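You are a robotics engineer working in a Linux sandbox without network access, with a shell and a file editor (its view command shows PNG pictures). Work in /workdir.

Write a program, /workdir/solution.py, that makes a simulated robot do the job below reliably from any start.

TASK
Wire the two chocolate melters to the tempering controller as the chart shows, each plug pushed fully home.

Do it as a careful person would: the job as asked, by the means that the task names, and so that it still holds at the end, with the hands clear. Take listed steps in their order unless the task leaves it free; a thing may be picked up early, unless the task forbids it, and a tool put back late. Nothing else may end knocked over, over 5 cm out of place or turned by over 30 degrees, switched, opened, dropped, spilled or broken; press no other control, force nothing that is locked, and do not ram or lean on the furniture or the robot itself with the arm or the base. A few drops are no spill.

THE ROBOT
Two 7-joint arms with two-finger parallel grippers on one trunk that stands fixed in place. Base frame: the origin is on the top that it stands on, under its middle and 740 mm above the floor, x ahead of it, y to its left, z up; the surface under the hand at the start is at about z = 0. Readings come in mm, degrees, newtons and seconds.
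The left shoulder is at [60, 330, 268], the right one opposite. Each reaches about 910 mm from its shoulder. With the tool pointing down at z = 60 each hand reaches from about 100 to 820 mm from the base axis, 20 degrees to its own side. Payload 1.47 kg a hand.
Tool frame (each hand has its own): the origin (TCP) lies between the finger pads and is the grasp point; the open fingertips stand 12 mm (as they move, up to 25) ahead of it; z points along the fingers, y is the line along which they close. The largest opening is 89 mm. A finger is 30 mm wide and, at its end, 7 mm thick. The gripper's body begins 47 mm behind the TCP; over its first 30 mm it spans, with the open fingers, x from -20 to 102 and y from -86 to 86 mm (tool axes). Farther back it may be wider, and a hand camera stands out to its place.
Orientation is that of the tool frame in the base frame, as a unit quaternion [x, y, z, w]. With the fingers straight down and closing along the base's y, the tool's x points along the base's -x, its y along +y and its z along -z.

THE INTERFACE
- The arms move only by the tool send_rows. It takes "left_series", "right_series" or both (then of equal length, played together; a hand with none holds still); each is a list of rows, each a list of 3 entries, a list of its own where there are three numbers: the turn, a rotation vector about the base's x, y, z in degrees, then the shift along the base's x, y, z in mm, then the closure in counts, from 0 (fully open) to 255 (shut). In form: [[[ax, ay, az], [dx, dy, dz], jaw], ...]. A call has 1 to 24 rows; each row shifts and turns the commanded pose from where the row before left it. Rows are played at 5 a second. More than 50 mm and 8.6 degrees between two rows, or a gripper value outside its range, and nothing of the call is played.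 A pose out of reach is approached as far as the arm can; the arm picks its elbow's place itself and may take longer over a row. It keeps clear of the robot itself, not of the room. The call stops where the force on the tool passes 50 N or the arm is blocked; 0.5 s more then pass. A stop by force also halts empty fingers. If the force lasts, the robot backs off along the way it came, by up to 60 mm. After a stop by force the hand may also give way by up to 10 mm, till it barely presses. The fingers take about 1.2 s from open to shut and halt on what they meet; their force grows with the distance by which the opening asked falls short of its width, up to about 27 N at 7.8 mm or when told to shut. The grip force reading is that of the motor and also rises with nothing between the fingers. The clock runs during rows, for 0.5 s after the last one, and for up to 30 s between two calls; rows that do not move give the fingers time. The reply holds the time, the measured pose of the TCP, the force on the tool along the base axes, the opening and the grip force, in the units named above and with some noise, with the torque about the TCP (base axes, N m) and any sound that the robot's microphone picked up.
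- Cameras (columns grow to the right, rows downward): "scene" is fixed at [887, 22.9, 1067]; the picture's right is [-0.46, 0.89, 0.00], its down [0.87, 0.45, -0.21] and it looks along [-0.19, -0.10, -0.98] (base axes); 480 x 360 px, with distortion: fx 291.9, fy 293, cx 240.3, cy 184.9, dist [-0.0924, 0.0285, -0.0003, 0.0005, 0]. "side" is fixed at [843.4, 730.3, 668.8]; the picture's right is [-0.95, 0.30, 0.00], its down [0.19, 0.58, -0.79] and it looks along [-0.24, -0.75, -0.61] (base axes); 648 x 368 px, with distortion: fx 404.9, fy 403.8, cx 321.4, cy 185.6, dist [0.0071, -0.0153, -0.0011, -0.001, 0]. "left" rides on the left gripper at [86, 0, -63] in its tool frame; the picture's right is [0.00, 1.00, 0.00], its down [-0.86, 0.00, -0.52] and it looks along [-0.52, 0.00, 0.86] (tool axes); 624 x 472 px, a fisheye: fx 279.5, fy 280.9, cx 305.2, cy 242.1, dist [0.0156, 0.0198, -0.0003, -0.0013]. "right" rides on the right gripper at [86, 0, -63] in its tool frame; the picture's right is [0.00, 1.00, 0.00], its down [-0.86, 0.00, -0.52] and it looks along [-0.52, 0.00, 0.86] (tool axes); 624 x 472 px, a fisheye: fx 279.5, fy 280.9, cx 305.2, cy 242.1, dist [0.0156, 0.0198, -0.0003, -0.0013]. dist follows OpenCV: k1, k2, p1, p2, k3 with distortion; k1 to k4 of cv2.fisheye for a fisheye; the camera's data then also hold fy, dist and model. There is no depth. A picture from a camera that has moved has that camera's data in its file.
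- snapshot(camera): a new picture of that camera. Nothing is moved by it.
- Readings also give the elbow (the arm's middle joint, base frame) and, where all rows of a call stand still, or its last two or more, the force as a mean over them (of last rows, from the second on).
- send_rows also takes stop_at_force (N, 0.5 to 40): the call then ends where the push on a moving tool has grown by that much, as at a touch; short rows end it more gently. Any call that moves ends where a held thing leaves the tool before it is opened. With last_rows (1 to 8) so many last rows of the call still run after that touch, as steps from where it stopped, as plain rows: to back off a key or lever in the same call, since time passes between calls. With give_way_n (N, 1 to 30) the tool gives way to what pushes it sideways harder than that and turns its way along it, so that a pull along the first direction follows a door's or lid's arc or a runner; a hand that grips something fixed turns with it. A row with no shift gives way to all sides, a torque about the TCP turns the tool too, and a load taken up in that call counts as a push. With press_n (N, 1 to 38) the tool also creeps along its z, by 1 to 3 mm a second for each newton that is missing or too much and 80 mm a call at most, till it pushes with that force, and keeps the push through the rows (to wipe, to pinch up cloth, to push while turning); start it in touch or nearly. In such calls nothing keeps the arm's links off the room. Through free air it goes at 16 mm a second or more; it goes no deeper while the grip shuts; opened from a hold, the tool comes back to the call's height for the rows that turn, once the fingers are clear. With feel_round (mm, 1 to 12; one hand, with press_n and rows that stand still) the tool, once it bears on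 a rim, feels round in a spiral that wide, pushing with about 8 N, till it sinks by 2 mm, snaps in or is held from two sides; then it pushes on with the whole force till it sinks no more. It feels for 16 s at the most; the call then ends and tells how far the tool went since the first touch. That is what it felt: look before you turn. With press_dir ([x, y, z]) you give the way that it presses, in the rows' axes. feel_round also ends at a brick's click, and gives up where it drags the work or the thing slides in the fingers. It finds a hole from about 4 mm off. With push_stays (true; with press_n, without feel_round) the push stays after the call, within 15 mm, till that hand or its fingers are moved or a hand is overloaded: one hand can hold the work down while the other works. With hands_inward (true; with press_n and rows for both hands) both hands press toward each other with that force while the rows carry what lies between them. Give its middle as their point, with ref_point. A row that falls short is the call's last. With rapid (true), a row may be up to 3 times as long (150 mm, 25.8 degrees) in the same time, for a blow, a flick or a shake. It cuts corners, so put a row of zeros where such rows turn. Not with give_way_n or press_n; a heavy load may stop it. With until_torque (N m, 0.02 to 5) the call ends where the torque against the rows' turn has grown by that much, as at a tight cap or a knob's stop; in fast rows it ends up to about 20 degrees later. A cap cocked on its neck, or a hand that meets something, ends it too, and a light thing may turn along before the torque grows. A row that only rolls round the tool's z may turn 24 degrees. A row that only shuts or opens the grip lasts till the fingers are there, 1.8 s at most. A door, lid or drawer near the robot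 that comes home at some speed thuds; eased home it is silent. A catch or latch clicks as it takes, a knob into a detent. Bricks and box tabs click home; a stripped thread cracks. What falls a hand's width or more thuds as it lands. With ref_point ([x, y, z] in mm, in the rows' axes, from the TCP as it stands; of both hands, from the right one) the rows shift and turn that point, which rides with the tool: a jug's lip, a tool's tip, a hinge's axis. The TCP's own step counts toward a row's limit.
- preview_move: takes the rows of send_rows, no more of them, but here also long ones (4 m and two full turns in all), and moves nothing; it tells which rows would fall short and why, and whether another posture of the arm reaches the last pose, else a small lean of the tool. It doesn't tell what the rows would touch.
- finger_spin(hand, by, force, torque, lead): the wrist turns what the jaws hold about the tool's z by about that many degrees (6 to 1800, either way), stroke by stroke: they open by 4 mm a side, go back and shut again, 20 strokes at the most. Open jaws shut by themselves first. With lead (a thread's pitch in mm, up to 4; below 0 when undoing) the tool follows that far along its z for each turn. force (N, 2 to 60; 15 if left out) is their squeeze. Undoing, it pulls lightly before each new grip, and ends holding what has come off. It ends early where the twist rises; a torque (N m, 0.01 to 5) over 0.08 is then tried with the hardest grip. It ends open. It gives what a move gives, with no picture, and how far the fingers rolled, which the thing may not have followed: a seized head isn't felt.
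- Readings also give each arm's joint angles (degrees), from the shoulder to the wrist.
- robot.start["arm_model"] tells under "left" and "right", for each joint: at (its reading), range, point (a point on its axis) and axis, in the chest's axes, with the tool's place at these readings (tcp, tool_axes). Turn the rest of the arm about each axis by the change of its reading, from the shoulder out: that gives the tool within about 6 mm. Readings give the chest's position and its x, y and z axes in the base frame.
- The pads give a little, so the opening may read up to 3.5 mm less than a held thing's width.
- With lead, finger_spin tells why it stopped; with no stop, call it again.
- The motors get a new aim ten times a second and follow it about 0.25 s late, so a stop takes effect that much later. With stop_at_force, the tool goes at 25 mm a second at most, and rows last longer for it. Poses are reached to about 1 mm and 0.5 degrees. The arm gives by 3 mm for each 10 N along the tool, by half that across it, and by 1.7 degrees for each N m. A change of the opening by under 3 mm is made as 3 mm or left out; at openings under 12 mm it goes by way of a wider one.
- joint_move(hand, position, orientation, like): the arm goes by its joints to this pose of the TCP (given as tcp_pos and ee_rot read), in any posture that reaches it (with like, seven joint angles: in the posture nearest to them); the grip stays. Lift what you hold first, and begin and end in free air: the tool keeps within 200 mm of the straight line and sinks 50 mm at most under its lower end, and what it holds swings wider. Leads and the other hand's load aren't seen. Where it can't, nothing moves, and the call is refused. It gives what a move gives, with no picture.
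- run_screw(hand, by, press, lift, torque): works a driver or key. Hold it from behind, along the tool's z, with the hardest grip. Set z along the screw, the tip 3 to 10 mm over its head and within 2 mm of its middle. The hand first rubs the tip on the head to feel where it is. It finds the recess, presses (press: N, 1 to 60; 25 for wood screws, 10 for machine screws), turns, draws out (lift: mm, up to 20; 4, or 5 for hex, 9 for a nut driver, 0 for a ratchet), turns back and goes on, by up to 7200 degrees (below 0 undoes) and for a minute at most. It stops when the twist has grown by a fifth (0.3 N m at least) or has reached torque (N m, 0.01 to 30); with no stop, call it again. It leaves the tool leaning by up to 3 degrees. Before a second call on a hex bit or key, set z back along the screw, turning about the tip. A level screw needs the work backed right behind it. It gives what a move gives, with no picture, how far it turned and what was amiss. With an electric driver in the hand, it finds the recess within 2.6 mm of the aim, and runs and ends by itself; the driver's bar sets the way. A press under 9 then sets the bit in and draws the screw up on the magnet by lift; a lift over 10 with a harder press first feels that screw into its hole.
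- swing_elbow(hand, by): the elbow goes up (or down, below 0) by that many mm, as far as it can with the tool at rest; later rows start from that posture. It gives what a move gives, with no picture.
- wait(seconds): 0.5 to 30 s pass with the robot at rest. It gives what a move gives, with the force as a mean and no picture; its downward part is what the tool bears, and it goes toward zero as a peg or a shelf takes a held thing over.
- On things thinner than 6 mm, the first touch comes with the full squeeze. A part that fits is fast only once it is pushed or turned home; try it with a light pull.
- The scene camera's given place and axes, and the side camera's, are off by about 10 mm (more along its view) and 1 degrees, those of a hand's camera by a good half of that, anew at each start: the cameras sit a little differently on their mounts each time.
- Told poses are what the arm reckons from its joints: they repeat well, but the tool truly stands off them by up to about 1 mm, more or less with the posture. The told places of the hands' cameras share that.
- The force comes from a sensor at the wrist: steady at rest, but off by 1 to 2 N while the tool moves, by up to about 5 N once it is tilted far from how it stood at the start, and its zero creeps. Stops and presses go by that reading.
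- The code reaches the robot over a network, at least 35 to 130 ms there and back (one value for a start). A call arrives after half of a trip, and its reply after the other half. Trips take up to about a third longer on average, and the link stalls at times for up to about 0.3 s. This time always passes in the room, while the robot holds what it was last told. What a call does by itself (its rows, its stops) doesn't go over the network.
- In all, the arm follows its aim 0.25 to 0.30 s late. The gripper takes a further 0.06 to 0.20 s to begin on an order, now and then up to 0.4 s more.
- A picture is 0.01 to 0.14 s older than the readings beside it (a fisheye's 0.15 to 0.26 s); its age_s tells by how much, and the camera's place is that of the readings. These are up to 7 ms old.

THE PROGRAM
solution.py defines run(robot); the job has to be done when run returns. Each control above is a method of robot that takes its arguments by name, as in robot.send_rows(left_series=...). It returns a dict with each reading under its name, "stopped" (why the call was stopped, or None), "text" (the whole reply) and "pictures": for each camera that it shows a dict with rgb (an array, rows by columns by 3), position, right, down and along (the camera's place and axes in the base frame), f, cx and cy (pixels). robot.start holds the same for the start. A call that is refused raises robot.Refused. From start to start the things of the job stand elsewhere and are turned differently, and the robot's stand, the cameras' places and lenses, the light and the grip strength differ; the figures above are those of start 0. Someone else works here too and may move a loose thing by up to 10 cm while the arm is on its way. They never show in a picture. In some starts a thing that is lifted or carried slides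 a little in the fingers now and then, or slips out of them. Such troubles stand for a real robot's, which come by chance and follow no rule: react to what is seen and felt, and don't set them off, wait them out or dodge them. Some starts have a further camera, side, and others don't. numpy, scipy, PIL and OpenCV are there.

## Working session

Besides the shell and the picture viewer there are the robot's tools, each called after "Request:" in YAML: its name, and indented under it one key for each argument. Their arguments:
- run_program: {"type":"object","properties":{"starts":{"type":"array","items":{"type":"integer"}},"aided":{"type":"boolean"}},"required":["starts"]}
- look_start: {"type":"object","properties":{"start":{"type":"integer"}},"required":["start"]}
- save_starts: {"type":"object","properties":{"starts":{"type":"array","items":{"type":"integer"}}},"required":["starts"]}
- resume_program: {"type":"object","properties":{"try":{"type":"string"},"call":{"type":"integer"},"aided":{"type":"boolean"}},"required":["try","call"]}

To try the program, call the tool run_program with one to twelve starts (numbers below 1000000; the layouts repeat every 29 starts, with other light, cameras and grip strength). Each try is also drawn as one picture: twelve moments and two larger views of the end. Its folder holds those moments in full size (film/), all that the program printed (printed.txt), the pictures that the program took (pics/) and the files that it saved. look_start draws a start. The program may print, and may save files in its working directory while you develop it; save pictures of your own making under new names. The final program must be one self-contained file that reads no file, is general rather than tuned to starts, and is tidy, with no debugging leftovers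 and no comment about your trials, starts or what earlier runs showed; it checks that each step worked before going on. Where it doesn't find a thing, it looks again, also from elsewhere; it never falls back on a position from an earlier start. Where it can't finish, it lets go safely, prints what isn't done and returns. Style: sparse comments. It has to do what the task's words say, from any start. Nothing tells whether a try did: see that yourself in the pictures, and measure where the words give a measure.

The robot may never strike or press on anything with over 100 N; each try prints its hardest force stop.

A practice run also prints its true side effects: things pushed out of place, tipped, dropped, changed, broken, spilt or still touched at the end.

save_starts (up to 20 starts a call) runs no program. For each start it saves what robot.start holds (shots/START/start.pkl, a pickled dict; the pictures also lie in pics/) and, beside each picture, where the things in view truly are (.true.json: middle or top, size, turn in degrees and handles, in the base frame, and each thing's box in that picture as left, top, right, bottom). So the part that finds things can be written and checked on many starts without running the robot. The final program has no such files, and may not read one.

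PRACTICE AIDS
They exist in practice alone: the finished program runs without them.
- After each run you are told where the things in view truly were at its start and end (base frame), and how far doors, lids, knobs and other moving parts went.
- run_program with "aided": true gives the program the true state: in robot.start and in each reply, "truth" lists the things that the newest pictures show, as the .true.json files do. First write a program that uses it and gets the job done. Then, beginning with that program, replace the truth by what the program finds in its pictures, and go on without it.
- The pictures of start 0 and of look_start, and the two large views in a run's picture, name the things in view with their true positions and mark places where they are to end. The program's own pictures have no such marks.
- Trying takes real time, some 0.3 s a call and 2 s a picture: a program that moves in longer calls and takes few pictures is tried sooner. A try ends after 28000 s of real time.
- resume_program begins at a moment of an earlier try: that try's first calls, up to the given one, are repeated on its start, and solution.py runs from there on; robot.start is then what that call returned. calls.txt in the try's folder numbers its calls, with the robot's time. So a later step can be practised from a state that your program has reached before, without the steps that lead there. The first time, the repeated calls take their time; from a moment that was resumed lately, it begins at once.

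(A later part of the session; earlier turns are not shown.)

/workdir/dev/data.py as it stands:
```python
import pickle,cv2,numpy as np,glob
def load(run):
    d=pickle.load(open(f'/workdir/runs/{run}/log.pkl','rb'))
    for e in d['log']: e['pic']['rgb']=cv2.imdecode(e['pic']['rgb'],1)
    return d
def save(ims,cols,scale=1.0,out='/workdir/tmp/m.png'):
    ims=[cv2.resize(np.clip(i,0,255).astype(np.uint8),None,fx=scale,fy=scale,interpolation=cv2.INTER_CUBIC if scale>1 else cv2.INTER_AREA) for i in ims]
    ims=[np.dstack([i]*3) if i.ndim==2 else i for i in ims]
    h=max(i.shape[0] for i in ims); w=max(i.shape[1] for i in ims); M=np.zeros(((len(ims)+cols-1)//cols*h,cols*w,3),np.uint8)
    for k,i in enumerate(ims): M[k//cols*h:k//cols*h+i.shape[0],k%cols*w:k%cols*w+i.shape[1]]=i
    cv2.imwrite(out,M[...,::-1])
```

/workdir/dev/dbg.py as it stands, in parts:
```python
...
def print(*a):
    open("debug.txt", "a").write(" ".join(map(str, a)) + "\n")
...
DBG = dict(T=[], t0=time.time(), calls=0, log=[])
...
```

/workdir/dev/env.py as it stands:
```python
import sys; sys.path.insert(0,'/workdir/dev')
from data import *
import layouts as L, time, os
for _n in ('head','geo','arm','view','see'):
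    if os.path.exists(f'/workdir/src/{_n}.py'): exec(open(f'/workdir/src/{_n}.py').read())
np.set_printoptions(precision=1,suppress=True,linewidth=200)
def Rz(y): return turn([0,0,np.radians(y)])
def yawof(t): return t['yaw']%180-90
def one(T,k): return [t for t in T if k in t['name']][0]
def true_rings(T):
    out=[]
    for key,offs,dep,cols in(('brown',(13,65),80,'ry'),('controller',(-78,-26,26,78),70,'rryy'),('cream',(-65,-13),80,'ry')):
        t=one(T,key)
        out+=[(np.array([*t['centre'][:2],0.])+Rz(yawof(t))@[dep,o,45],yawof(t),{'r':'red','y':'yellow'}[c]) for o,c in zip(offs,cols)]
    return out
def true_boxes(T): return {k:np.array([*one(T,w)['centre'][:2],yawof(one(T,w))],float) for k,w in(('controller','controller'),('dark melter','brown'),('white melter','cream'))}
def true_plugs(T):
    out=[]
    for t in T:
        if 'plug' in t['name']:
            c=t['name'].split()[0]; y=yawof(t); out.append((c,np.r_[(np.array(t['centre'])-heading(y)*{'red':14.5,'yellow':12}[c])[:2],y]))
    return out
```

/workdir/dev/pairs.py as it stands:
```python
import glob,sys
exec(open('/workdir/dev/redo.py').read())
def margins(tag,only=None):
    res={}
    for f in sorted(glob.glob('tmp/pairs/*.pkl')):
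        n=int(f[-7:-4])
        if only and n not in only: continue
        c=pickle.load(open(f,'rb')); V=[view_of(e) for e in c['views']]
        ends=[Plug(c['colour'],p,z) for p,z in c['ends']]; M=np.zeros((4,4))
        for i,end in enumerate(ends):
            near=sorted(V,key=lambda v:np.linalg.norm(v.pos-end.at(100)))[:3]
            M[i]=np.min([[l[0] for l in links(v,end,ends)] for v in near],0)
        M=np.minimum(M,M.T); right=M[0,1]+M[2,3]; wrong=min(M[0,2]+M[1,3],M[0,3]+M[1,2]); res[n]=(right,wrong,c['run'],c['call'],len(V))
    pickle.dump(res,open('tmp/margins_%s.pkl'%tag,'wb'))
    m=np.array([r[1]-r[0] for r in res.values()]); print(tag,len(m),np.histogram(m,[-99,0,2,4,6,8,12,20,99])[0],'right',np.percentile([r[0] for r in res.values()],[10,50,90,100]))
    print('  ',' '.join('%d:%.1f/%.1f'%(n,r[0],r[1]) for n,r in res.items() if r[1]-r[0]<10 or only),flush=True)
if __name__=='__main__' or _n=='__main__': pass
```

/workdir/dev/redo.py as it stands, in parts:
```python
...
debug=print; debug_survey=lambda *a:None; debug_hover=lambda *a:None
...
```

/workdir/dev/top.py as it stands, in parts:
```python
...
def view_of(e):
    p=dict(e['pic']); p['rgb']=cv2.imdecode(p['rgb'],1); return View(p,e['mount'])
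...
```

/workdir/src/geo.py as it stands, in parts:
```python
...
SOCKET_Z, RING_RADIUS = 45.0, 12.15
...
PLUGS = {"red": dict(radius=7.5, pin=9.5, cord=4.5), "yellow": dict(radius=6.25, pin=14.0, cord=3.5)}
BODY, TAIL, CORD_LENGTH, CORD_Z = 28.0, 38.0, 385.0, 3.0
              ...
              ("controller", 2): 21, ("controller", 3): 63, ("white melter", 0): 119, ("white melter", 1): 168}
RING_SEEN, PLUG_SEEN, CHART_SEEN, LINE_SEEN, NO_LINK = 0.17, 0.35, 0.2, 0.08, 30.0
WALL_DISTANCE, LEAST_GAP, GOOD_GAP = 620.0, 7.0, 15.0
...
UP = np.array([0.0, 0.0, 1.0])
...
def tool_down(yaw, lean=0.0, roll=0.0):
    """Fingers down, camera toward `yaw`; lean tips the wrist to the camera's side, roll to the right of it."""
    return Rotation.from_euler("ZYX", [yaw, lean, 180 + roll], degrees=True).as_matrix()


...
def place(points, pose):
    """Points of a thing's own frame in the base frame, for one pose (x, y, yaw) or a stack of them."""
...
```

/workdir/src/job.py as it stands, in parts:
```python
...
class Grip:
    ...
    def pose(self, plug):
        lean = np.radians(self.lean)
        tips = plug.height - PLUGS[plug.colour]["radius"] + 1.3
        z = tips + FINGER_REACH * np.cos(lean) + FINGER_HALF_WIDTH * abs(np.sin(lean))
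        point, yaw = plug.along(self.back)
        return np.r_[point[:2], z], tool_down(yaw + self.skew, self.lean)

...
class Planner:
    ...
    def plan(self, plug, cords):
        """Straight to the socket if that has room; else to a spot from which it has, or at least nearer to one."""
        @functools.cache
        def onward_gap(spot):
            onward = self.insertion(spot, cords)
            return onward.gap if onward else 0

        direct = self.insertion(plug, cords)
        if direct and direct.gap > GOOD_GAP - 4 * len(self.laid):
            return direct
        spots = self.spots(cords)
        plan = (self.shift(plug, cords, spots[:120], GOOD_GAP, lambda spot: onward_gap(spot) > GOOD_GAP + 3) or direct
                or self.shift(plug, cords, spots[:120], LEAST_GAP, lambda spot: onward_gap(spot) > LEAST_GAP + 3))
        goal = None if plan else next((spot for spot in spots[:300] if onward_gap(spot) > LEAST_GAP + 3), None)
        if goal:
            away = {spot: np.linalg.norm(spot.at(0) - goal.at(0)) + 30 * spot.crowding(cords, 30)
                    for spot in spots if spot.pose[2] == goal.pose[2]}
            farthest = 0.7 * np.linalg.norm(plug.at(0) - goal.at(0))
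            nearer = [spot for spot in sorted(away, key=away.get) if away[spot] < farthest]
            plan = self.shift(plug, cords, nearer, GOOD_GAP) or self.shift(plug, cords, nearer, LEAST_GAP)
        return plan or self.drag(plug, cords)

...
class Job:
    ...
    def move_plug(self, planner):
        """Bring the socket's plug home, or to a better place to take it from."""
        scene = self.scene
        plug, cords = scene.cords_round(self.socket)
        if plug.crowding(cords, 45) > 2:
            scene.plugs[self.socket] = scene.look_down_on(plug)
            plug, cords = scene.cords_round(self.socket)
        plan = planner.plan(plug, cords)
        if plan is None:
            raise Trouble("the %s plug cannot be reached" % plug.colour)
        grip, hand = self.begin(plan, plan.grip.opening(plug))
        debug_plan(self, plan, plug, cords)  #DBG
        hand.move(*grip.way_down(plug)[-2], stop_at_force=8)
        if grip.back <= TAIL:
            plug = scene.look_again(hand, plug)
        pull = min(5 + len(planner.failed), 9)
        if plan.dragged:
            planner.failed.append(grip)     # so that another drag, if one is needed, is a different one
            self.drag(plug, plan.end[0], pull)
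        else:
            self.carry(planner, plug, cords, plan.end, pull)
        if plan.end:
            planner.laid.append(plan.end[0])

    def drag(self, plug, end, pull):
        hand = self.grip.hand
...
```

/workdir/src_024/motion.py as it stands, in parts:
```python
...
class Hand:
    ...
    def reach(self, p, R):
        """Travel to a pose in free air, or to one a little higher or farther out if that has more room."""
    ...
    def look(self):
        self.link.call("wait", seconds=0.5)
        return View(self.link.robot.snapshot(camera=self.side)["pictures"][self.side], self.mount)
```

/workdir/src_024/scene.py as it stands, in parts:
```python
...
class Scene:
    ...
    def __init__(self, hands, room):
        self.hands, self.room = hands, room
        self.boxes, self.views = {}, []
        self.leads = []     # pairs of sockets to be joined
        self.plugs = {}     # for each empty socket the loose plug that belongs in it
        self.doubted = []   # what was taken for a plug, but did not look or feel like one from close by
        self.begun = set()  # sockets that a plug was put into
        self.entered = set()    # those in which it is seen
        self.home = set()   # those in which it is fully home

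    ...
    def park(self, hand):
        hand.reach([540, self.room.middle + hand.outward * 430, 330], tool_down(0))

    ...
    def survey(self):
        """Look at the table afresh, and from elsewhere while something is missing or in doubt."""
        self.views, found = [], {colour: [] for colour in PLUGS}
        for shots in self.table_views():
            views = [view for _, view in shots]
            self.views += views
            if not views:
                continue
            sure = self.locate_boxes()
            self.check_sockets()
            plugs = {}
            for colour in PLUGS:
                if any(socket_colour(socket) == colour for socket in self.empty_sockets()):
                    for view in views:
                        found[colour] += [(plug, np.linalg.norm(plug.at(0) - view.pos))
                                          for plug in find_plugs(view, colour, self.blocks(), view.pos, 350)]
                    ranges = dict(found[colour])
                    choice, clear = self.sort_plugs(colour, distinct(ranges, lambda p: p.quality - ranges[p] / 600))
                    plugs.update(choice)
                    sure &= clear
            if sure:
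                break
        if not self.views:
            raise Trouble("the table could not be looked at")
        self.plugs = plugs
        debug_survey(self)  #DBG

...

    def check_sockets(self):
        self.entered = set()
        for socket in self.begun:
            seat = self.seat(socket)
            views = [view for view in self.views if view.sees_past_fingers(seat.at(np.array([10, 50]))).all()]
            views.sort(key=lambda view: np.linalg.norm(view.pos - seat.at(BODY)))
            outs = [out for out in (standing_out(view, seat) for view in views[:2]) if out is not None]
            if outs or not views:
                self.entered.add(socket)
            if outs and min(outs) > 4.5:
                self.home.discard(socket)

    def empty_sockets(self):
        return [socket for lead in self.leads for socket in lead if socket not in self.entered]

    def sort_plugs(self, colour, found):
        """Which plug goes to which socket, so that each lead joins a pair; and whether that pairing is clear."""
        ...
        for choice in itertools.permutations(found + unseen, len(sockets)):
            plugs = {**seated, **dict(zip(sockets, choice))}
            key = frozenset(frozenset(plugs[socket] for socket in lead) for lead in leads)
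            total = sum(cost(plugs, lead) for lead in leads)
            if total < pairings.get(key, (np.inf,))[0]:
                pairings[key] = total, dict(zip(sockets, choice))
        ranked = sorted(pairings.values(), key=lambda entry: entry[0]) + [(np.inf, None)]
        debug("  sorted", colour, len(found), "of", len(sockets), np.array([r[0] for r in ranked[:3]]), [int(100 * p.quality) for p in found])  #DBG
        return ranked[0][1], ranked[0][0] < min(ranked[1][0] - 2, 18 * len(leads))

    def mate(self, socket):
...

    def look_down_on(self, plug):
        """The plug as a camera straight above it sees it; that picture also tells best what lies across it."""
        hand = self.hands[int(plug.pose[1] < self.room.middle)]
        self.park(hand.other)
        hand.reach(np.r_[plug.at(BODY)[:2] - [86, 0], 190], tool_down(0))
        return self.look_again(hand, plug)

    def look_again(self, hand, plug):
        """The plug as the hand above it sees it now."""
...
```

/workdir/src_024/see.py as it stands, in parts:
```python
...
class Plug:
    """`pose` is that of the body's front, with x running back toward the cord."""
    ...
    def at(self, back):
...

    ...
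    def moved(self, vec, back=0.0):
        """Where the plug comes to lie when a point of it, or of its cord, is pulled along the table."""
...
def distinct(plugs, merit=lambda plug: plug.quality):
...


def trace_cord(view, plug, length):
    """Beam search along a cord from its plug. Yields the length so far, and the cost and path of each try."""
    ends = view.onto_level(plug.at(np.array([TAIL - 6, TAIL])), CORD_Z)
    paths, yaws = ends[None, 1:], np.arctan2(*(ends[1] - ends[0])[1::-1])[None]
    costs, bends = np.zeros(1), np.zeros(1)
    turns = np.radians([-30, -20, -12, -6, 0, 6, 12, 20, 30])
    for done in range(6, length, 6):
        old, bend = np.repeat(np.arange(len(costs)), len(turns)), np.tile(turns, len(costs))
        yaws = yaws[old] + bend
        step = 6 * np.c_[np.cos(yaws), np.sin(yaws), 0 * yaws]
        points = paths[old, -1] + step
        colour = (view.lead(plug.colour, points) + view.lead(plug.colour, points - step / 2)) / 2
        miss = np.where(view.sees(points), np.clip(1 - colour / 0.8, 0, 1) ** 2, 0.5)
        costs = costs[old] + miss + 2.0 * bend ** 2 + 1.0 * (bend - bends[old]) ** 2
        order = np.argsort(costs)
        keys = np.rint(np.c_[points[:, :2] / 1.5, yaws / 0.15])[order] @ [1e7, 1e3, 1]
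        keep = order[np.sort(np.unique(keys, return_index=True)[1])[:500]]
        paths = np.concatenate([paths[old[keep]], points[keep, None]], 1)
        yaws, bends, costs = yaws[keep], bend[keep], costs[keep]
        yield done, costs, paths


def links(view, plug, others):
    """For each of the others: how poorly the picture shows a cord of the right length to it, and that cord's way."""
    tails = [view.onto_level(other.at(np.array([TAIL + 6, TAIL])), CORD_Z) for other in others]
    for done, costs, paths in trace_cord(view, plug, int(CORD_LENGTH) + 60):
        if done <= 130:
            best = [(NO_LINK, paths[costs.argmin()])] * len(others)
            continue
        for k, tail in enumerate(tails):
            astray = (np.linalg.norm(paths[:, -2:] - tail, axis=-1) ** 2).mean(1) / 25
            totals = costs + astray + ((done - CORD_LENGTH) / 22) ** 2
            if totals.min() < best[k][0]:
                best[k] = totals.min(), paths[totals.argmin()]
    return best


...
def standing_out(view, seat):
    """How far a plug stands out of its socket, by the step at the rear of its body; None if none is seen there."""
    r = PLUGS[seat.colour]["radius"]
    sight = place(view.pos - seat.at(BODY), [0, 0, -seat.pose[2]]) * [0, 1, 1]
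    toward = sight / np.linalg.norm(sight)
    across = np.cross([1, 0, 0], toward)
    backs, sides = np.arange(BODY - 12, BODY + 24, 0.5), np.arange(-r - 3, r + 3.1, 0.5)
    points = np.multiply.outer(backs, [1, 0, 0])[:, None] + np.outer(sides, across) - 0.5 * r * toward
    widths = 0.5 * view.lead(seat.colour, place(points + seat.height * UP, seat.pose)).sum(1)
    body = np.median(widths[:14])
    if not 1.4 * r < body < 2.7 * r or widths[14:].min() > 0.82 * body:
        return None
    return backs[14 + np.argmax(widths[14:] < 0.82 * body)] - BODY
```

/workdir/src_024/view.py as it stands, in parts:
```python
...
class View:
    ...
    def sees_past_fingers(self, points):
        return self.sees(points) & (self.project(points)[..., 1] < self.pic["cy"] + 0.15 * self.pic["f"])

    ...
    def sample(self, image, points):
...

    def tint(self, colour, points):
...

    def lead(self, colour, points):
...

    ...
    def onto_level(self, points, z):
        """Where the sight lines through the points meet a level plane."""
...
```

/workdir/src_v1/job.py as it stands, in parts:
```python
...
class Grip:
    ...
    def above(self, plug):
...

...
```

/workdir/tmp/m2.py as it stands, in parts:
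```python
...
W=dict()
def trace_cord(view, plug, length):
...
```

```bash
cd /workdir; cat > tmp/m3.py <<'E'
import sys; A=sys.argv[1:]; sys.argv=sys.argv[:1]
exec(open('tmp/m2.py').read())
W.update(m=3,b=12,d=4,cover=0.55,turns=T1)
def links2(view, plug, others):
    tails = [view.onto_level(other.at(np.array([TAIL + 6, TAIL])), CORD_Z) for other in others]
    best=[(99,None,0,0)]*len(others)
    for done, costs, paths in trace_cord(view, plug, int(CORD_LENGTH) + 100):
        if done<130: continue
        for k, tail in enumerate(tails):
            astray = (np.linalg.norm(paths[:, -2:] - tail, axis=-1) ** 2).mean(1) / 25
            totals = costs + astray
            if totals.min() < best[k][0]: best[k] = totals.min(), paths[totals.argmin()],done,astray[totals.argmin()]
    return best
for n in map(int,A):
    c=pickle.load(open('tmp/pairs/%03d.pkl'%n,'rb')); V=[view_of(e) for e in c['views']]
    ends=[Plug(c['colour'],p,z) for p,z in c['ends']]; print(n,[e.height for e in ends])
    for v in V[:4]:
        B=[links2(v,e,ends) for e in ends]
        print('  ',v.pos.round(),' | '.join('%d%d '%(a,b)+' '.join('%4.1f(%d)'%(B[i][k][0],B[i][k][2]) if B[i][k][0]<40 else '    -    ' for i,k in((a,b),(b,a))) for a,b in((0,1),(2,3),(0,2),(1,3),(0,3),(1,2))))
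E
python3 tmp/m3.py 8 21 58 13 42 129
```

```text
8 [np.float64(6.0), np.float64(6.0), np.float64(45.0), np.float64(6.0)]
   [708. 317. 324.] 01  9.3(402)  9.8(402) | 23 36.6(462)     -     | 02     -         -     | 13 13.4(408) 13.3(408) | 03     -         -     | 12     -         -    
   [ 710. -168.  320.] 01  5.9(402)  5.6(402) | 23  3.6(414)  3.2(414) | 02  5.9(396)  6.4(402) | 13  8.6(414)  8.0(414) | 03     -         -     | 12     -         -    
   [ 698. -328.  304.] 01     -         -     | 23 10.2(390)  9.7(396) | 02  7.2(378)  6.7(384) | 13     -         -     | 03     -         -     | 12     -         -    
   [694. 146. 307.] 01  6.0(408)  6.3(402) | 23  5.9(444)  6.1(444) | 02  9.9(432)  9.2(432) | 13  9.1(414)  9.2(414) | 03     -         -     | 12     -         -    
21 [np.float64(6.0), np.float64(6.0), np.float64(45.0), np.float64(6.0)]
   [721. 317. 334.] 01  4.8(402)  5.3(396) | 23  5.1(456)  4.8(456) | 02  7.6(432)  7.0(432) | 13  6.6(420)  7.5(420) | 03     -         -     | 12     -         -    
   [ 704. -157.  319.] 01     -         -     | 23  4.7(414)  4.9(414) | 02  5.4(390)  5.1(390) | 13     -         -     | 03     -         -     | 12     -         -    
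   [ 691. -317.  300.] 01     -         -     | 23     -     22.5(402) | 02  9.0(372)  7.4(372) | 13     -         -     | 03     -         -     | 12     -         -    
   [703. 149. 319.] 01  5.5(402)  5.2(402) | 23  3.3(444)  2.9(438) | 02  4.7(414)  5.3(420) | 13  6.8(420)  7.0(420) | 03     -         -     | 12     -         -    
58 [np.float64(46.0), np.float64(8.0), np.float64(8.0), np.float64(8.0)]
   [685. 208. 311.] 01     -         -     | 23 13.6(408) 13.2(402) | 02 16.5(480) 17.8(480) | 13     -         -     | 03     -         -     | 12 13.1(420) 12.8(420)
   [ 691. -269.  317.] 01  5.0(468)  4.2(468) | 23  4.8(402)  5.2(402) | 02     -         -     | 13     -         -     | 03  4.9(450)  5.1(450) | 12  4.8(426)  4.9(420)
   [ 678. -428.  298.] 01     -         -     | 23  5.1(396)  5.0(402) | 02     -         -     | 13     -         -     | 03     -         -     | 12  5.1(420)  4.8(420)
   [673.  38. 293.] 01  4.8(420)  4.9(420) | 23  5.1(408)  4.9(402) | 02     -         -     | 13     -         -     | 03  5.3(402)  5.6(396) | 12  4.7(420)  4.3(420)
13 [np.float64(8.0), np.float64(45.0), np.float64(8.0), np.float64(8.0)]
   [705. 317. 324.] 01  5.7(420)  5.4(420) | 23     -         -     | 02     -         -     | 13  8.9(432)  9.4(432) | 03     -         -     | 12     -         -    
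   [ 708. -169.  320.] 01  3.2(450)  3.9(450) | 23  4.2(402)  4.7(396) | 02  5.8(384)  5.3(384) | 13  5.6(468)  4.8(468) | 03     -         -     | 12     -         -    
   [ 694. -329.  304.] 01     -         -     | 23  3.7(396)  4.6(396) | 02  5.4(378)  5.3(378) | 13     -         -     | 03     -         -     | 12     -         -    
   [691. 147. 307.] 01  2.9(432)  2.7(432) | 23  7.3(408)  9.0(408) | 02  8.6(396)  8.8(396) | 13  4.9(444)  6.0(444) | 03     -         -     | 12     -         -    
42 [np.float64(7.0), np.float64(6.0), np.float64(45.0), np.float64(6.0)]
   [730. 206. 323.] 01  7.5(408)  7.8(408) | 23 27.5(480)     -     | 02     -     18.1(462) | 13 14.9(432)     -     | 03     -         -     | 12     -         -    
   [ 727. -271.  328.] 01  6.0(402)  5.6(402) | 23 17.7(480)     -     | 02     -     11.5(444) | 13 13.3(432)     -     | 03     -         -     | 12     -         -    
129 [np.float64(6.0), np.float64(6.0), np.float64(45.0), np.float64(9.0)]
   [728. 206. 319.] 01  7.0(402)  7.1(402) | 23 17.4(450) 19.3(462) | 02 10.1(462) 11.1(462) | 13 12.5(384) 15.7(396) | 03     -         -     | 12     -         -    
   [ 722. -277.  335.] 01  7.8(408)  9.0(408) | 23 23.3(408) 25.5(426) | 02 11.0(444) 11.9(444) | 13 19.3(354) 22.2(384) | 03     -         -     | 12     -         -    
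   [ 705. -436.  315.] 01     -         -     | 23 22.1(408) 24.7(420) | 02 12.2(438) 13.2(444) | 13     -         -     | 03     -         -     | 12     -         -    
   [715.  36. 302.] 01  6.8(402)  6.7(402) | 23 15.1(432) 17.7(438) | 02  9.4(456) 10.1(456) | 13 12.3(372) 15.5(390) | 03     -         -     | 12     -         -    
```

```bash
cd /workdir; grep -n "CORD_LENGTH" src/*.py | cut -c1-170; cat > tmp/m4.py <<'E'
# collect, for every case, view and pair, the best paths without a length prior
import sys; A=sys.argv[1:]; sys.argv=sys.argv[:1]
exec(open('tmp/m2.py').read())
m,b,d,cv,t=eval(A[0]); W.update(m=m,b=b,d=d,cover=cv,turns=t)
out={}
for f in sorted(glob.glob('tmp/pairs/*.pkl')):
    n=int(f[-7:-4]); c=pickle.load(open(f,'rb')); V=[view_of(e) for e in c['views']]
    ends=[Plug(c['colour'],p,z) for p,z in c['ends']]; rec=[]
    for i,end in enumerate(ends):
        for v in sorted(V,key=lambda v:np.linalg.norm(v.pos-end.at(100)))[:3]:
            tails=[v.onto_level(o.at(np.array([TAIL+6,TAIL])),CORD_Z) for o in ends]
            for done,costs,paths in trace_cord(v,end,510):
                if done<=130: continue
                for k,tail in enumerate(tails):
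                    totals=costs+(np.linalg.norm(paths[:,-2:]-tail,axis=-1)**2).mean(1)/25
                    if k!=i and totals.min()<45: rec.append((i,k,v.pos,totals.min(),np.vstack([paths[totals.argmin()][:-1],tail[1]]).astype(np.float32)))
    out[n]=dict(ends=c['ends'],rec=rec,run=c['run'])
pickle.dump(out,open('tmp/paths_%s.pkl'%A[1],'wb'))
E
(python3 tmp/m4.py 1,2,1,0.5,T0 a & python3 tmp/m4.py 2,8,3,0.55,T1 b; wait); ls -la tmp/paths_*
```

```text
src/geo.py:11:BODY, TAIL, CORD_LENGTH, CORD_Z = 28.0, 38.0, 385.0, 3.0
src/job.py:196:        return mate not in self.scene.entered or span < 0.7 * (CORD_LENGTH + TAIL - used)
src/job.py:351:            loop = block([*ends.mean(0)[:2], yaw], [0, 0, 0], [CORD_LENGTH / 2 - 0.57 * radius, radius, 99])
src/see.py:314:    for done, costs, paths in trace_cord(view, plug, int(CORD_LENGTH) + 60):
src/see.py:320:            totals = costs + astray + ((done - CORD_LENGTH) / 22) ** 2
-rw-r--r-- 1 agent agent 15977155 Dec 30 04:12 tmp/paths_a.pkl
-rw-r--r-- 1 agent agent 14929525 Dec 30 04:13 tmp/paths_b.pkl
```

```bash
cd /workdir; cat > tmp/m5.py <<'E'
exec(open('/workdir/dev/env.py').read())
import pickle
def length(pos,path,h0,h1,S,pw):
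    s=np.linspace(0,400,len(path)); f=lambda s:np.cos(np.pi/2*np.minimum(s/S,1))**pw
    z=3+(max(h0,8)-5)*f(s)*(h0>20)+(max(h1,8)-5)*f(400-s)*(h1>20)
    rays=path-pos; p=pos+rays*(z[:,None]-pos[2])/rays[:,2:]
    return np.linalg.norm(np.diff(p,axis=0),axis=1).sum()
if __name__=='__main__':
  D=pickle.load(open('tmp/paths_b.pkl','rb'))
  best={}
  for n,c in D.items():
    for i,k,pos,cost,path in c['rec']:
        key=n,i,k,tuple(pos)
        if i//2==k//2 and cost<best.get(key,(9,))[0]: best[key]=cost,pos,path,c['ends'][i][1],c['ends'][k][1]
  for colour in (0,):
    L0=[length(*b[1:],100,2) for b in best.values() if max(b[3:])<20]; print('loose',len(L0),np.percentile(L0,[0,2,16,50,84,98,100]))
    for S in (100,130,160,200,250):
        for pw in (1,2,3):
            L1=[length(*b[1:],S,pw) for b in best.values() if max(b[3:])>20]; print(S,pw,len(L1),np.percentile(L1,[0,2,16,50,84,98,100]),np.std(L1).round(1))
E
python3 tmp/m5.py
```

```text
loose 375 [383.9 390.3 398.9 401.7 405.2 409.4 412.1]
100 1 578 [271.8 403.  407.8 412.4 424.6 432.  463.2] 12.8
100 2 578 [270.8 402.2 407.9 413.6 428.4 437.4 465.8] 13.9
100 3 578 [271.9 403.3 409.  415.7 434.5 443.2 469. ] 15.4
130 1 578 [269.1 401.3 405.6 409.4 415.4 421.6 459.6] 11.1
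130 2 578 [268.5 400.5 405.5 409.8 418.6 425.8 461. ] 12.0
130 3 578 [269.2 400.8 406.4 411.6 423.6 431.6 463.4] 13.0
160 1 578 [267.8 397.2 404.8 407.6 410.  414.7 459.2] 10.3
160 2 578 [267.  399.2 404.2 407.8 412.7 418.7 458.8] 10.9
160 3 578 [267.5 400.1 404.8 409.1 416.6 423.5 460.2] 11.6
200 1 578 [267.1 390.2 400.4 406.3 409.6 414.4 463. ] 10.7
200 2 578 [266.  394.7 403.3 406.2 408.7 412.5 459.1] 10.3
200 3 578 [266.2 398.  403.9 407.  410.8 416.3 458.7] 10.6
250 1 578 [266.  382.4 394.8 405.1 411.2 416.6 468.1] 12.5
250 2 578 [265.2 388.2 399.3 405.4 408.3 412.6 462.3] 10.8
250 3 578 [265.3 392.5 402.2 405.7 408.1 411.5 459.9] 10.4
```

```bash
cd /workdir; cat > tmp/m6.py <<'E'
__name__='x'; exec(open('tmp/m5.py').read())
for tag in 'ab':
    D=pickle.load(open('tmp/paths_%s.pkl'%tag,'rb'))
    R={n:np.array([(i,k,cost,length(pos,path,c['ends'][i][1],c['ends'][k][1],210,2)) for i,k,pos,cost,path in c['rec']]) for n,c in D.items()}
    for name,f in (('22',lambda d:(d/22)**2),('8',lambda d:(d/8)**2),('log6',lambda d:4*np.log1p((d/10)**2)),('log8',lambda d:8*np.log1p((d/14)**2)),('abs',lambda d:np.hypot(d/2.5,2)-2)):
        res={}
        for n,r in R.items():
            M=np.full((4,4),30.); np.minimum.at(M,(r[:,0].astype(int),r[:,1].astype(int)),r[:,2]+f(r[:,3]-404)); M=np.minimum(M,M.T)
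            res[n]=M[0,1]+M[2,3],min(M[0,2]+M[1,3],M[0,3]+M[1,2])
        m=np.array([r[1]-r[0] for r in res.values()]); print(tag,name,np.histogram(m,[-99,0,2,4,6,8,12,20,99])[0],'right',np.percentile([r[0] for r in res.values()],[10,50,90,100]))
        print('    ',' '.join('%d:%.1f/%.1f'%(n,r[0],r[1]) for n,r in res.items() if r[1]-r[0]<10))
E
python3 tmp/m6.py
```

```text
a 22 [ 1  6  6 13  0  5  5 97] right [ 1.8  2.2  4.9 31.4]
     8:2.1/3.7 9:2.1/7.8 10:2.1/7.1 11:2.2/7.1 12:1.9/7.2 13:1.5/3.7 14:1.7/11.3 16:2.0/7.8 17:2.1/7.5 21:2.0/3.8 39:2.0/7.0 40:2.1/7.5 41:2.4/6.7 42:15.7/15.6 45:2.4/5.5 46:4.3/8.9 58:2.2/2.6 67:1.9/9.9 69:3.4/5.1 79:2.9/5.9 102:1.7/10.4 106:4.4/7.8 107:2.7/11.1 124:1.9/6.7 125:2.0/6.7 126:2.2/5.5 127:2.2/6.2 128:3.3/6.0 129:5.0/5.5 132:2.8/4.8
a 8 [  0   1   4   2   0   2   3 121] right [ 2.   2.4  5.1 31.5]
     8:2.3/5.8 13:1.7/7.1 21:2.2/11.3 42:31.3/32.1 58:2.2/5.5 69:3.8/7.9 106:4.6/13.4 129:5.2/9.0 132:3.2/6.7
a log6 [  0   0   0   6   1   2  11 113] right [ 2.2  2.6  6.1 31.6]
     8:2.6/7.5 13:1.8/9.5 42:23.3/28.1 58:2.4/7.9 69:4.1/9.9 106:4.8/13.7 129:5.6/10.6 132:3.6/8.5
a log8 [  0   0   1   2   3   2   3 122] right [ 2.2  2.6  6.7 31.6]
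     8:2.6/7.8 13:1.8/10.7 42:31.5/34.7 58:2.4/9.0 69:4.1/10.5 129:5.6/11.8 132:3.6/9.0
a abs [  1   0   0   5   1   2   6 118] right [ 2.2  2.6  5.8 31.6]
     8:2.5/7.3 13:1.8/8.9 42:30.1/28.7 58:2.4/7.3 69:4.1/9.5 106:4.8/13.6 129:5.5/10.2 132:3.6/8.1
b 22 [  2   1   7  14   2   3   4 100] right [ 5.2  6.4 15.8 33.7]
     8:6.3/10.3 9:6.2/12.2 10:5.4/10.8 11:5.3/10.4 12:5.2/10.9 13:4.5/8.3 16:6.0/11.7 17:7.0/12.0 21:5.3/9.2 39:5.7/11.0 40:6.9/11.8 41:7.7/11.7 42:22.2/21.3 45:6.7/10.5 46:13.4/15.6 58:6.7/7.1 69:9.4/14.1 79:8.6/11.4 106:10.6/17.7 124:5.5/10.9 125:6.3/11.1 126:6.8/10.8 127:7.3/11.0 128:11.0/13.2 129:16.5/16.5 132:8.5/13.1
b 8 [  0   0   1   2   2   3   4 121] right [ 5.4  6.6 16.  33.8]
     8:6.5/12.5 13:4.9/14.7 42:33.8/38.6 58:6.8/10.2 69:10.1/18.4 129:16.6/21.5 132:9.1/16.2
b log6 [  0   0   0   2   2   2  12 115] right [ 5.7  6.8 16.  33.8]
     8:6.8/14.5 42:29.9/34.1 58:6.9/12.4 129:16.6/23.8 132:9.9/18.6
b log8 [  0   0   0   0   2   4   5 122] right [ 5.7  6.8 16.  33.8]
     8:6.8/15.2 42:33.8/40.6 58:6.9/13.4 129:16.6/25.4 132:10.0/19.4
b abs [  0   1   0   1   2   3   7 119] right [ 5.7  6.8 16.  33.8]
     8:6.7/14.0 42:33.8/34.9 58:6.9/11.9 69:10.7/20.2 129:16.6/23.2 132:9.8/18.0
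```

```bash
cd /workdir; cp -r src src_027; python3 - <<'E'
def sub(f,a,b):
    s=open('src/'+f).read(); assert s.count(a)==1,(f,a,s.count(a)); open('src/'+f,'w').write(s.replace(a,b))
sub('geo.py',"28.0, 38.0, 385.0, 3.0","28.0, 38.0, 404.0, 3.0")
sub('geo.py',"RING_SEEN, PLUG_SEEN, CHART_SEEN, LINE_SEEN, NO_LINK = 0.17, 0.35, 0.2, 0.08, 30.0",
 "RING_SEEN, PLUG_SEEN, BODY_SEEN, CHART_SEEN, LINE_SEEN = 0.17, 0.35, 0.18, 0.2, 0.08\nNO_LINK, CLEAR_PAIRING, HOME_WITHIN = 30.0, 4.0, 4.5")
sub('job.py',"span < 0.7 * (CORD_LENGTH + TAIL - used)","span < 0.67 * (CORD_LENGTH + TAIL - used)")
sub('job.py',"[CORD_LENGTH / 2 - 0.57 * radius, radius, 99]","[0.48 * CORD_LENGTH - 0.57 * radius, radius, 99]")
sub('view.py','self.pic["cy"] + 0.15 * self.pic["f"]','self.pic["cy"] + 0.11 * self.pic["f"]')
sub('see.py','''    turns = np.radians([-30, -20, -12, -6, 0, 6, 12, 20, 30])
''','''    turns = np.radians([-30, -22, -15, -9, -4, 0, 4, 9, 15, 22, 30])
    # a cord may also run on under one of the other colour
    image = np.maximum(view.leads[plug.colour], np.minimum(sum(view.leads.values()), 0.55))
''')
sub('see.py','''(view.lead(plug.colour, points) + view.lead(plug.colour, points - step / 2)) / 2''','''(view.sample(image, points) + view.sample(image, points - step / 2)) / 2''')
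sub('see.py','''costs[old] + miss + 2.0 * bend ** 2 + 1.0 * (bend - bends[old]) ** 2''','''costs[old] + 2 * miss + 8 * bend ** 2 + 3 * (bend - bends[old]) ** 2''')
sub('see.py','''def links(view, plug, others):''','''def cord_length(view, path, first, last):
    """The true length of a cord seen along a path between two plugs; from a plug in a socket it sags to the table."""
    sag = np.cos(np.minimum(np.linspace(0, 3, len(path)), np.pi / 2)) ** 2
    heights = CORD_Z + sum((plug.height - CORD_Z) * share for plug, share in ((first, sag), (last, sag[::-1]))
                           if plug.height == SOCKET_Z)
    return np.linalg.norm(np.diff(view.onto_level(path, np.reshape(heights, (-1, 1))), axis=0), axis=1).sum()


def links(view, plug, others):''')
sub('see.py','int(CORD_LENGTH) + 60','int(CORD_LENGTH) + 100')
sub('see.py','''            astray = (np.linalg.norm(paths[:, -2:] - tail, axis=-1) ** 2).mean(1) / 25
            totals = costs + astray + ((done - CORD_LENGTH) / 22) ** 2
            if totals.min() < best[k][0]:
                best[k] = totals.min(), paths[totals.argmin()]
''','''            totals = costs + (np.linalg.norm(paths[:, -2:] - tail, axis=-1) ** 2).mean(1) / 25
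            path = np.vstack([paths[totals.argmin(), :-1], tail[1]])
            total = totals.min() + 8 * np.log1p(((cord_length(view, path, plug, others[k]) - CORD_LENGTH) / 14) ** 2)
            if total < best[k][0]:
                best[k] = total, path
''')
sub('see.py','by the step at the rear of its body; None if none is seen there."""','by the step at the rear of its body; endless if there is none."""')
sub('see.py','np.arange(-r - 3, r + 3.1, 0.5)','np.arange(-r - 4, r + 4.1, 0.5)')
sub('see.py','''    widths = 0.5 * view.lead(seat.colour, place(points + seat.height * UP, seat.pose)).sum(1)
    body = np.median(widths[:14])
    if not 1.4 * r < body < 2.7 * r or widths[14:].min() > 0.82 * body:
        return None
''','''    tints = view.tint(seat.colour, place(points + seat.height * UP, seat.pose))
    tints = tints - tints[:, [0, -1]].min(1, keepdims=True)
    core = np.percentile(tints[:14], 75)
    if core < BODY_SEEN:
        return np.inf
    widths = 0.5 * np.clip((tints / core - 0.3) / 0.4, 0, 1).sum(1)
    body = np.median(widths[:14])
    if not 1.5 * r < body < 2.6 * r or widths[14:].min() > 0.82 * body:
        return np.inf
''')
sub('scene.py','''        self.begun = set()  #''','''        self.unclear = set()    # colours of which it is in doubt which loose plug hangs on a seated one
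        self.begun = set()  #''')
sub('scene.py','''        self.views, found = [], {colour: [] for colour in PLUGS}
''','''        self.views, found, looked_at = [], {colour: [] for colour in PLUGS}, set()
''')
sub('scene.py','''            self.check_sockets()
            plugs = {}
''','''            self.check_sockets(looked_at)
            plugs, self.unclear = {}, set()
''')
sub('scene.py','''                    choice, clear = self.sort_plugs(colour, distinct(ranges, lambda p: p.quality - ranges[p] / 600))
                    plugs.update(choice)
                    sure &= clear
''','''                    choice, clear = self.sort_plugs(colour, distinct(ranges, lambda p: p.quality - ranges[p] / 600))
                    plugs.update(choice)
                    sure &= clear
''')
s=open('src/scene.py').read(); a=s.index('    def check_sockets'); b=s.index('    def empty_sockets')
s=s[:a]+'''    def check_sockets(self, looked_at):
        """See which plugs are in their sockets; where one does not seem to be home, look again from above."""
        def outs(seat):
            views = [view for view in self.views if view.sees_past_fingers(seat.at(np.array([10, 50]))).all()]
            views.sort(key=lambda view: np.linalg.norm(view.pos - seat.at(BODY)))
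            return [standing_out(view, seat) for view in views[:2]]

        self.entered = set()
        for socket in sorted(self.begun):
            seat = self.seat(socket)
            if min(outs(seat), default=np.inf) > HOME_WITHIN and socket not in looked_at:
                looked_at.add(socket)
                debug("  from above", socket, outs(seat))  #DBG
                with contextlib.suppress(Trouble):
                    self.views.append(self.go_over(seat.at(BODY + 30), 205).look())
                debug("    now", outs(seat), self.views[-1].pos - seat.at(BODY))  #DBG
            out = min(outs(seat), default=0)
            if out < np.inf:
                self.entered.add(socket)
            if out > HOME_WITHIN:
                self.home.discard(socket)

'''+s[b:]
open('src/scene.py','w').write(s)
sub('scene.py','''        return ranked[0][1], ranked[0][0] < min(ranked[1][0] - 2, 18 * len(leads))
''','''        if seated and len(leads) > 1 and ranked[1][0] - ranked[0][0] < CLEAR_PAIRING:
            self.unclear.add(colour)
        return ranked[0][1], ranked[0][0] < min(ranked[1][0] - 2, 18 * len(leads)) and colour not in self.unclear
''')
sub('scene.py','''    def look_down_on(self, plug):
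        """The plug as a camera straight above it sees it; that picture also tells best what lies across it."""
        hand = self.hands[int(plug.pose[1] < self.room.middle)]
        self.park(hand.other)
        hand.reach(np.r_[plug.at(BODY)[:2] - [86, 0], 190], tool_down(0))
        return self.look_again(hand, plug)
''','''    def go_over(self, point, z):
        """The nearer hand, brought with its camera straight above a point."""
        hand = self.hands[int(point[1] < self.room.middle)]
        self.park(hand.other)
        hand.reach(np.r_[point[:2] - [86, 0], z], tool_down(0))
        return hand
''')
sub('job.py','''            scene.plugs[self.socket] = scene.look_down_on(plug)
''','''            scene.plugs[self.socket] = scene.look_again(scene.go_over(plug.at(BODY), 190), plug)
''')
sub('job.py','''            planner.laid.append(plan.end[0])
''','''            planner.laid.append(plan.end[0])
            scene.plugs[self.socket] = plug.moved(hand.pos - grip.pose(plug)[0], grip.back)
''')
sub('job.py','''        """Straight to the socket if that has room; else to a spot from which it has, or at least nearer to one."""
''','''        """Straight to the socket if that has room; else to a spot from which it has, or at least nearer to one.
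        A plug that may be the other lead's is laid elsewhere first, to show which cord it hangs on."""
''')
sub('job.py','''        if direct and direct.gap > GOOD_GAP - 4 * len(self.laid):
''','''        certain = plug.colour not in self.scene.unclear or len(self.laid) > 2
        if direct and certain and direct.gap > GOOD_GAP - 4 * len(self.laid):
''')
E
bash mk.sh dev; awk 'length>120 && !/#DBG/' src/*.py; python3 tmp/p7006.py 2>&1 | head -32
```

```text
calib 0.18249760968175463 61 {'controller': array([481.2,  32.7,   3.6]), 'dark melter': array([ 477.9, -202.3,    4.2]), 'white melter': array([505.8, 270. ,  -8.6])}
29
  box moved controller [481.2  32.7   3.6] [478.5  30.3   1.8]
  sorted yellow 4 of 4 [47.7 54.  54.2] [83, 84, 79, 85]
    ('dark melter', 1) (array([645.,  51.,   6.]), np.float64(0.85))
    ('controller', 2) (array([630., 200.,   6.]), np.float64(0.79))
    ('white melter', 1) (array([666., 280.,  30.]), np.float64(0.84))
    ('controller', 3) (array([740., 149.,  30.]), np.float64(0.85))
33
  sorted yellow 4 of 4 [29.9 52.  59.1] [83, 78, 75, 62]
    ('dark melter', 1) (array([ 614., -132.,   18.]), np.float64(0.75))
    ('controller', 2) (array([628., 208., -22.]), np.float64(0.79))
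    ('white melter', 1) (array([666., 280.,  30.]), np.float64(0.84))
    ('controller', 3) (array([721., 103.,  35.]), np.float64(0.62))
37
  sorted yellow 3 of 3 [ 9.8 44.2 45.7] [82, 76, 77]
    ('controller', 2) (array([631., 211., -39.]), np.float64(0.77))
    ('white melter', 1) (array([666., 280.,  29.]), np.float64(0.82))
    ('controller', 3) (array([710.,  84.,  40.]), np.float64(0.78))
41
  sorted yellow 3 of 3 [22.2 46.  50.8] [82, 80, 59]
    ('controller', 2) (array([620., 114.,  -7.]), np.float64(0.59))
    ('white melter', 1) (array([664., 284.,  12.]), np.float64(0.82))
    ('controller', 3) (array([655.,  40.,  40.]), np.float64(0.81))
0 [736. 266. 317.] right 7.8 6.9 | 3.2 3.7  wrong 30.0 30.0 | 8.1 8.3
1 [ 741. -208.  328.] right 7.7 7.6 | 30.0 30.0  wrong 30.0 30.0 | 30.0 30.0
Traceback (most recent call last):
  File "/workdir/tmp/p7006.py", line 25, in <module>
    cv2.imwrite('tmp/m.png',np.vstack([np.hstack(ims[k:k+3]) for k in range(0,9,3)]))
                                       ~~~~~~~~~^^^^^^^^^^^^
```

```bash
cd /workdir; python3 - <<'E'
def sub(f,a,b):
    s=open('src/'+f).read(); assert s.count(a)==1,(f,a,s.count(a)); open('src/'+f,'w').write(s.replace(a,b))
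sub('scene.py','''                    self.views.append(self.go_over(seat.at(BODY + 30), 205).look())
''','''                    hand = self.go_over(seat.at(BODY + 30), 205)
                    self.views.append(hand.look())
                    self.park(hand)
''')
E
bash mk.sh dev; python3 -c "import ast;ast.parse(open('/workdir/solution.py').read())"
```

```text
(no output)
```

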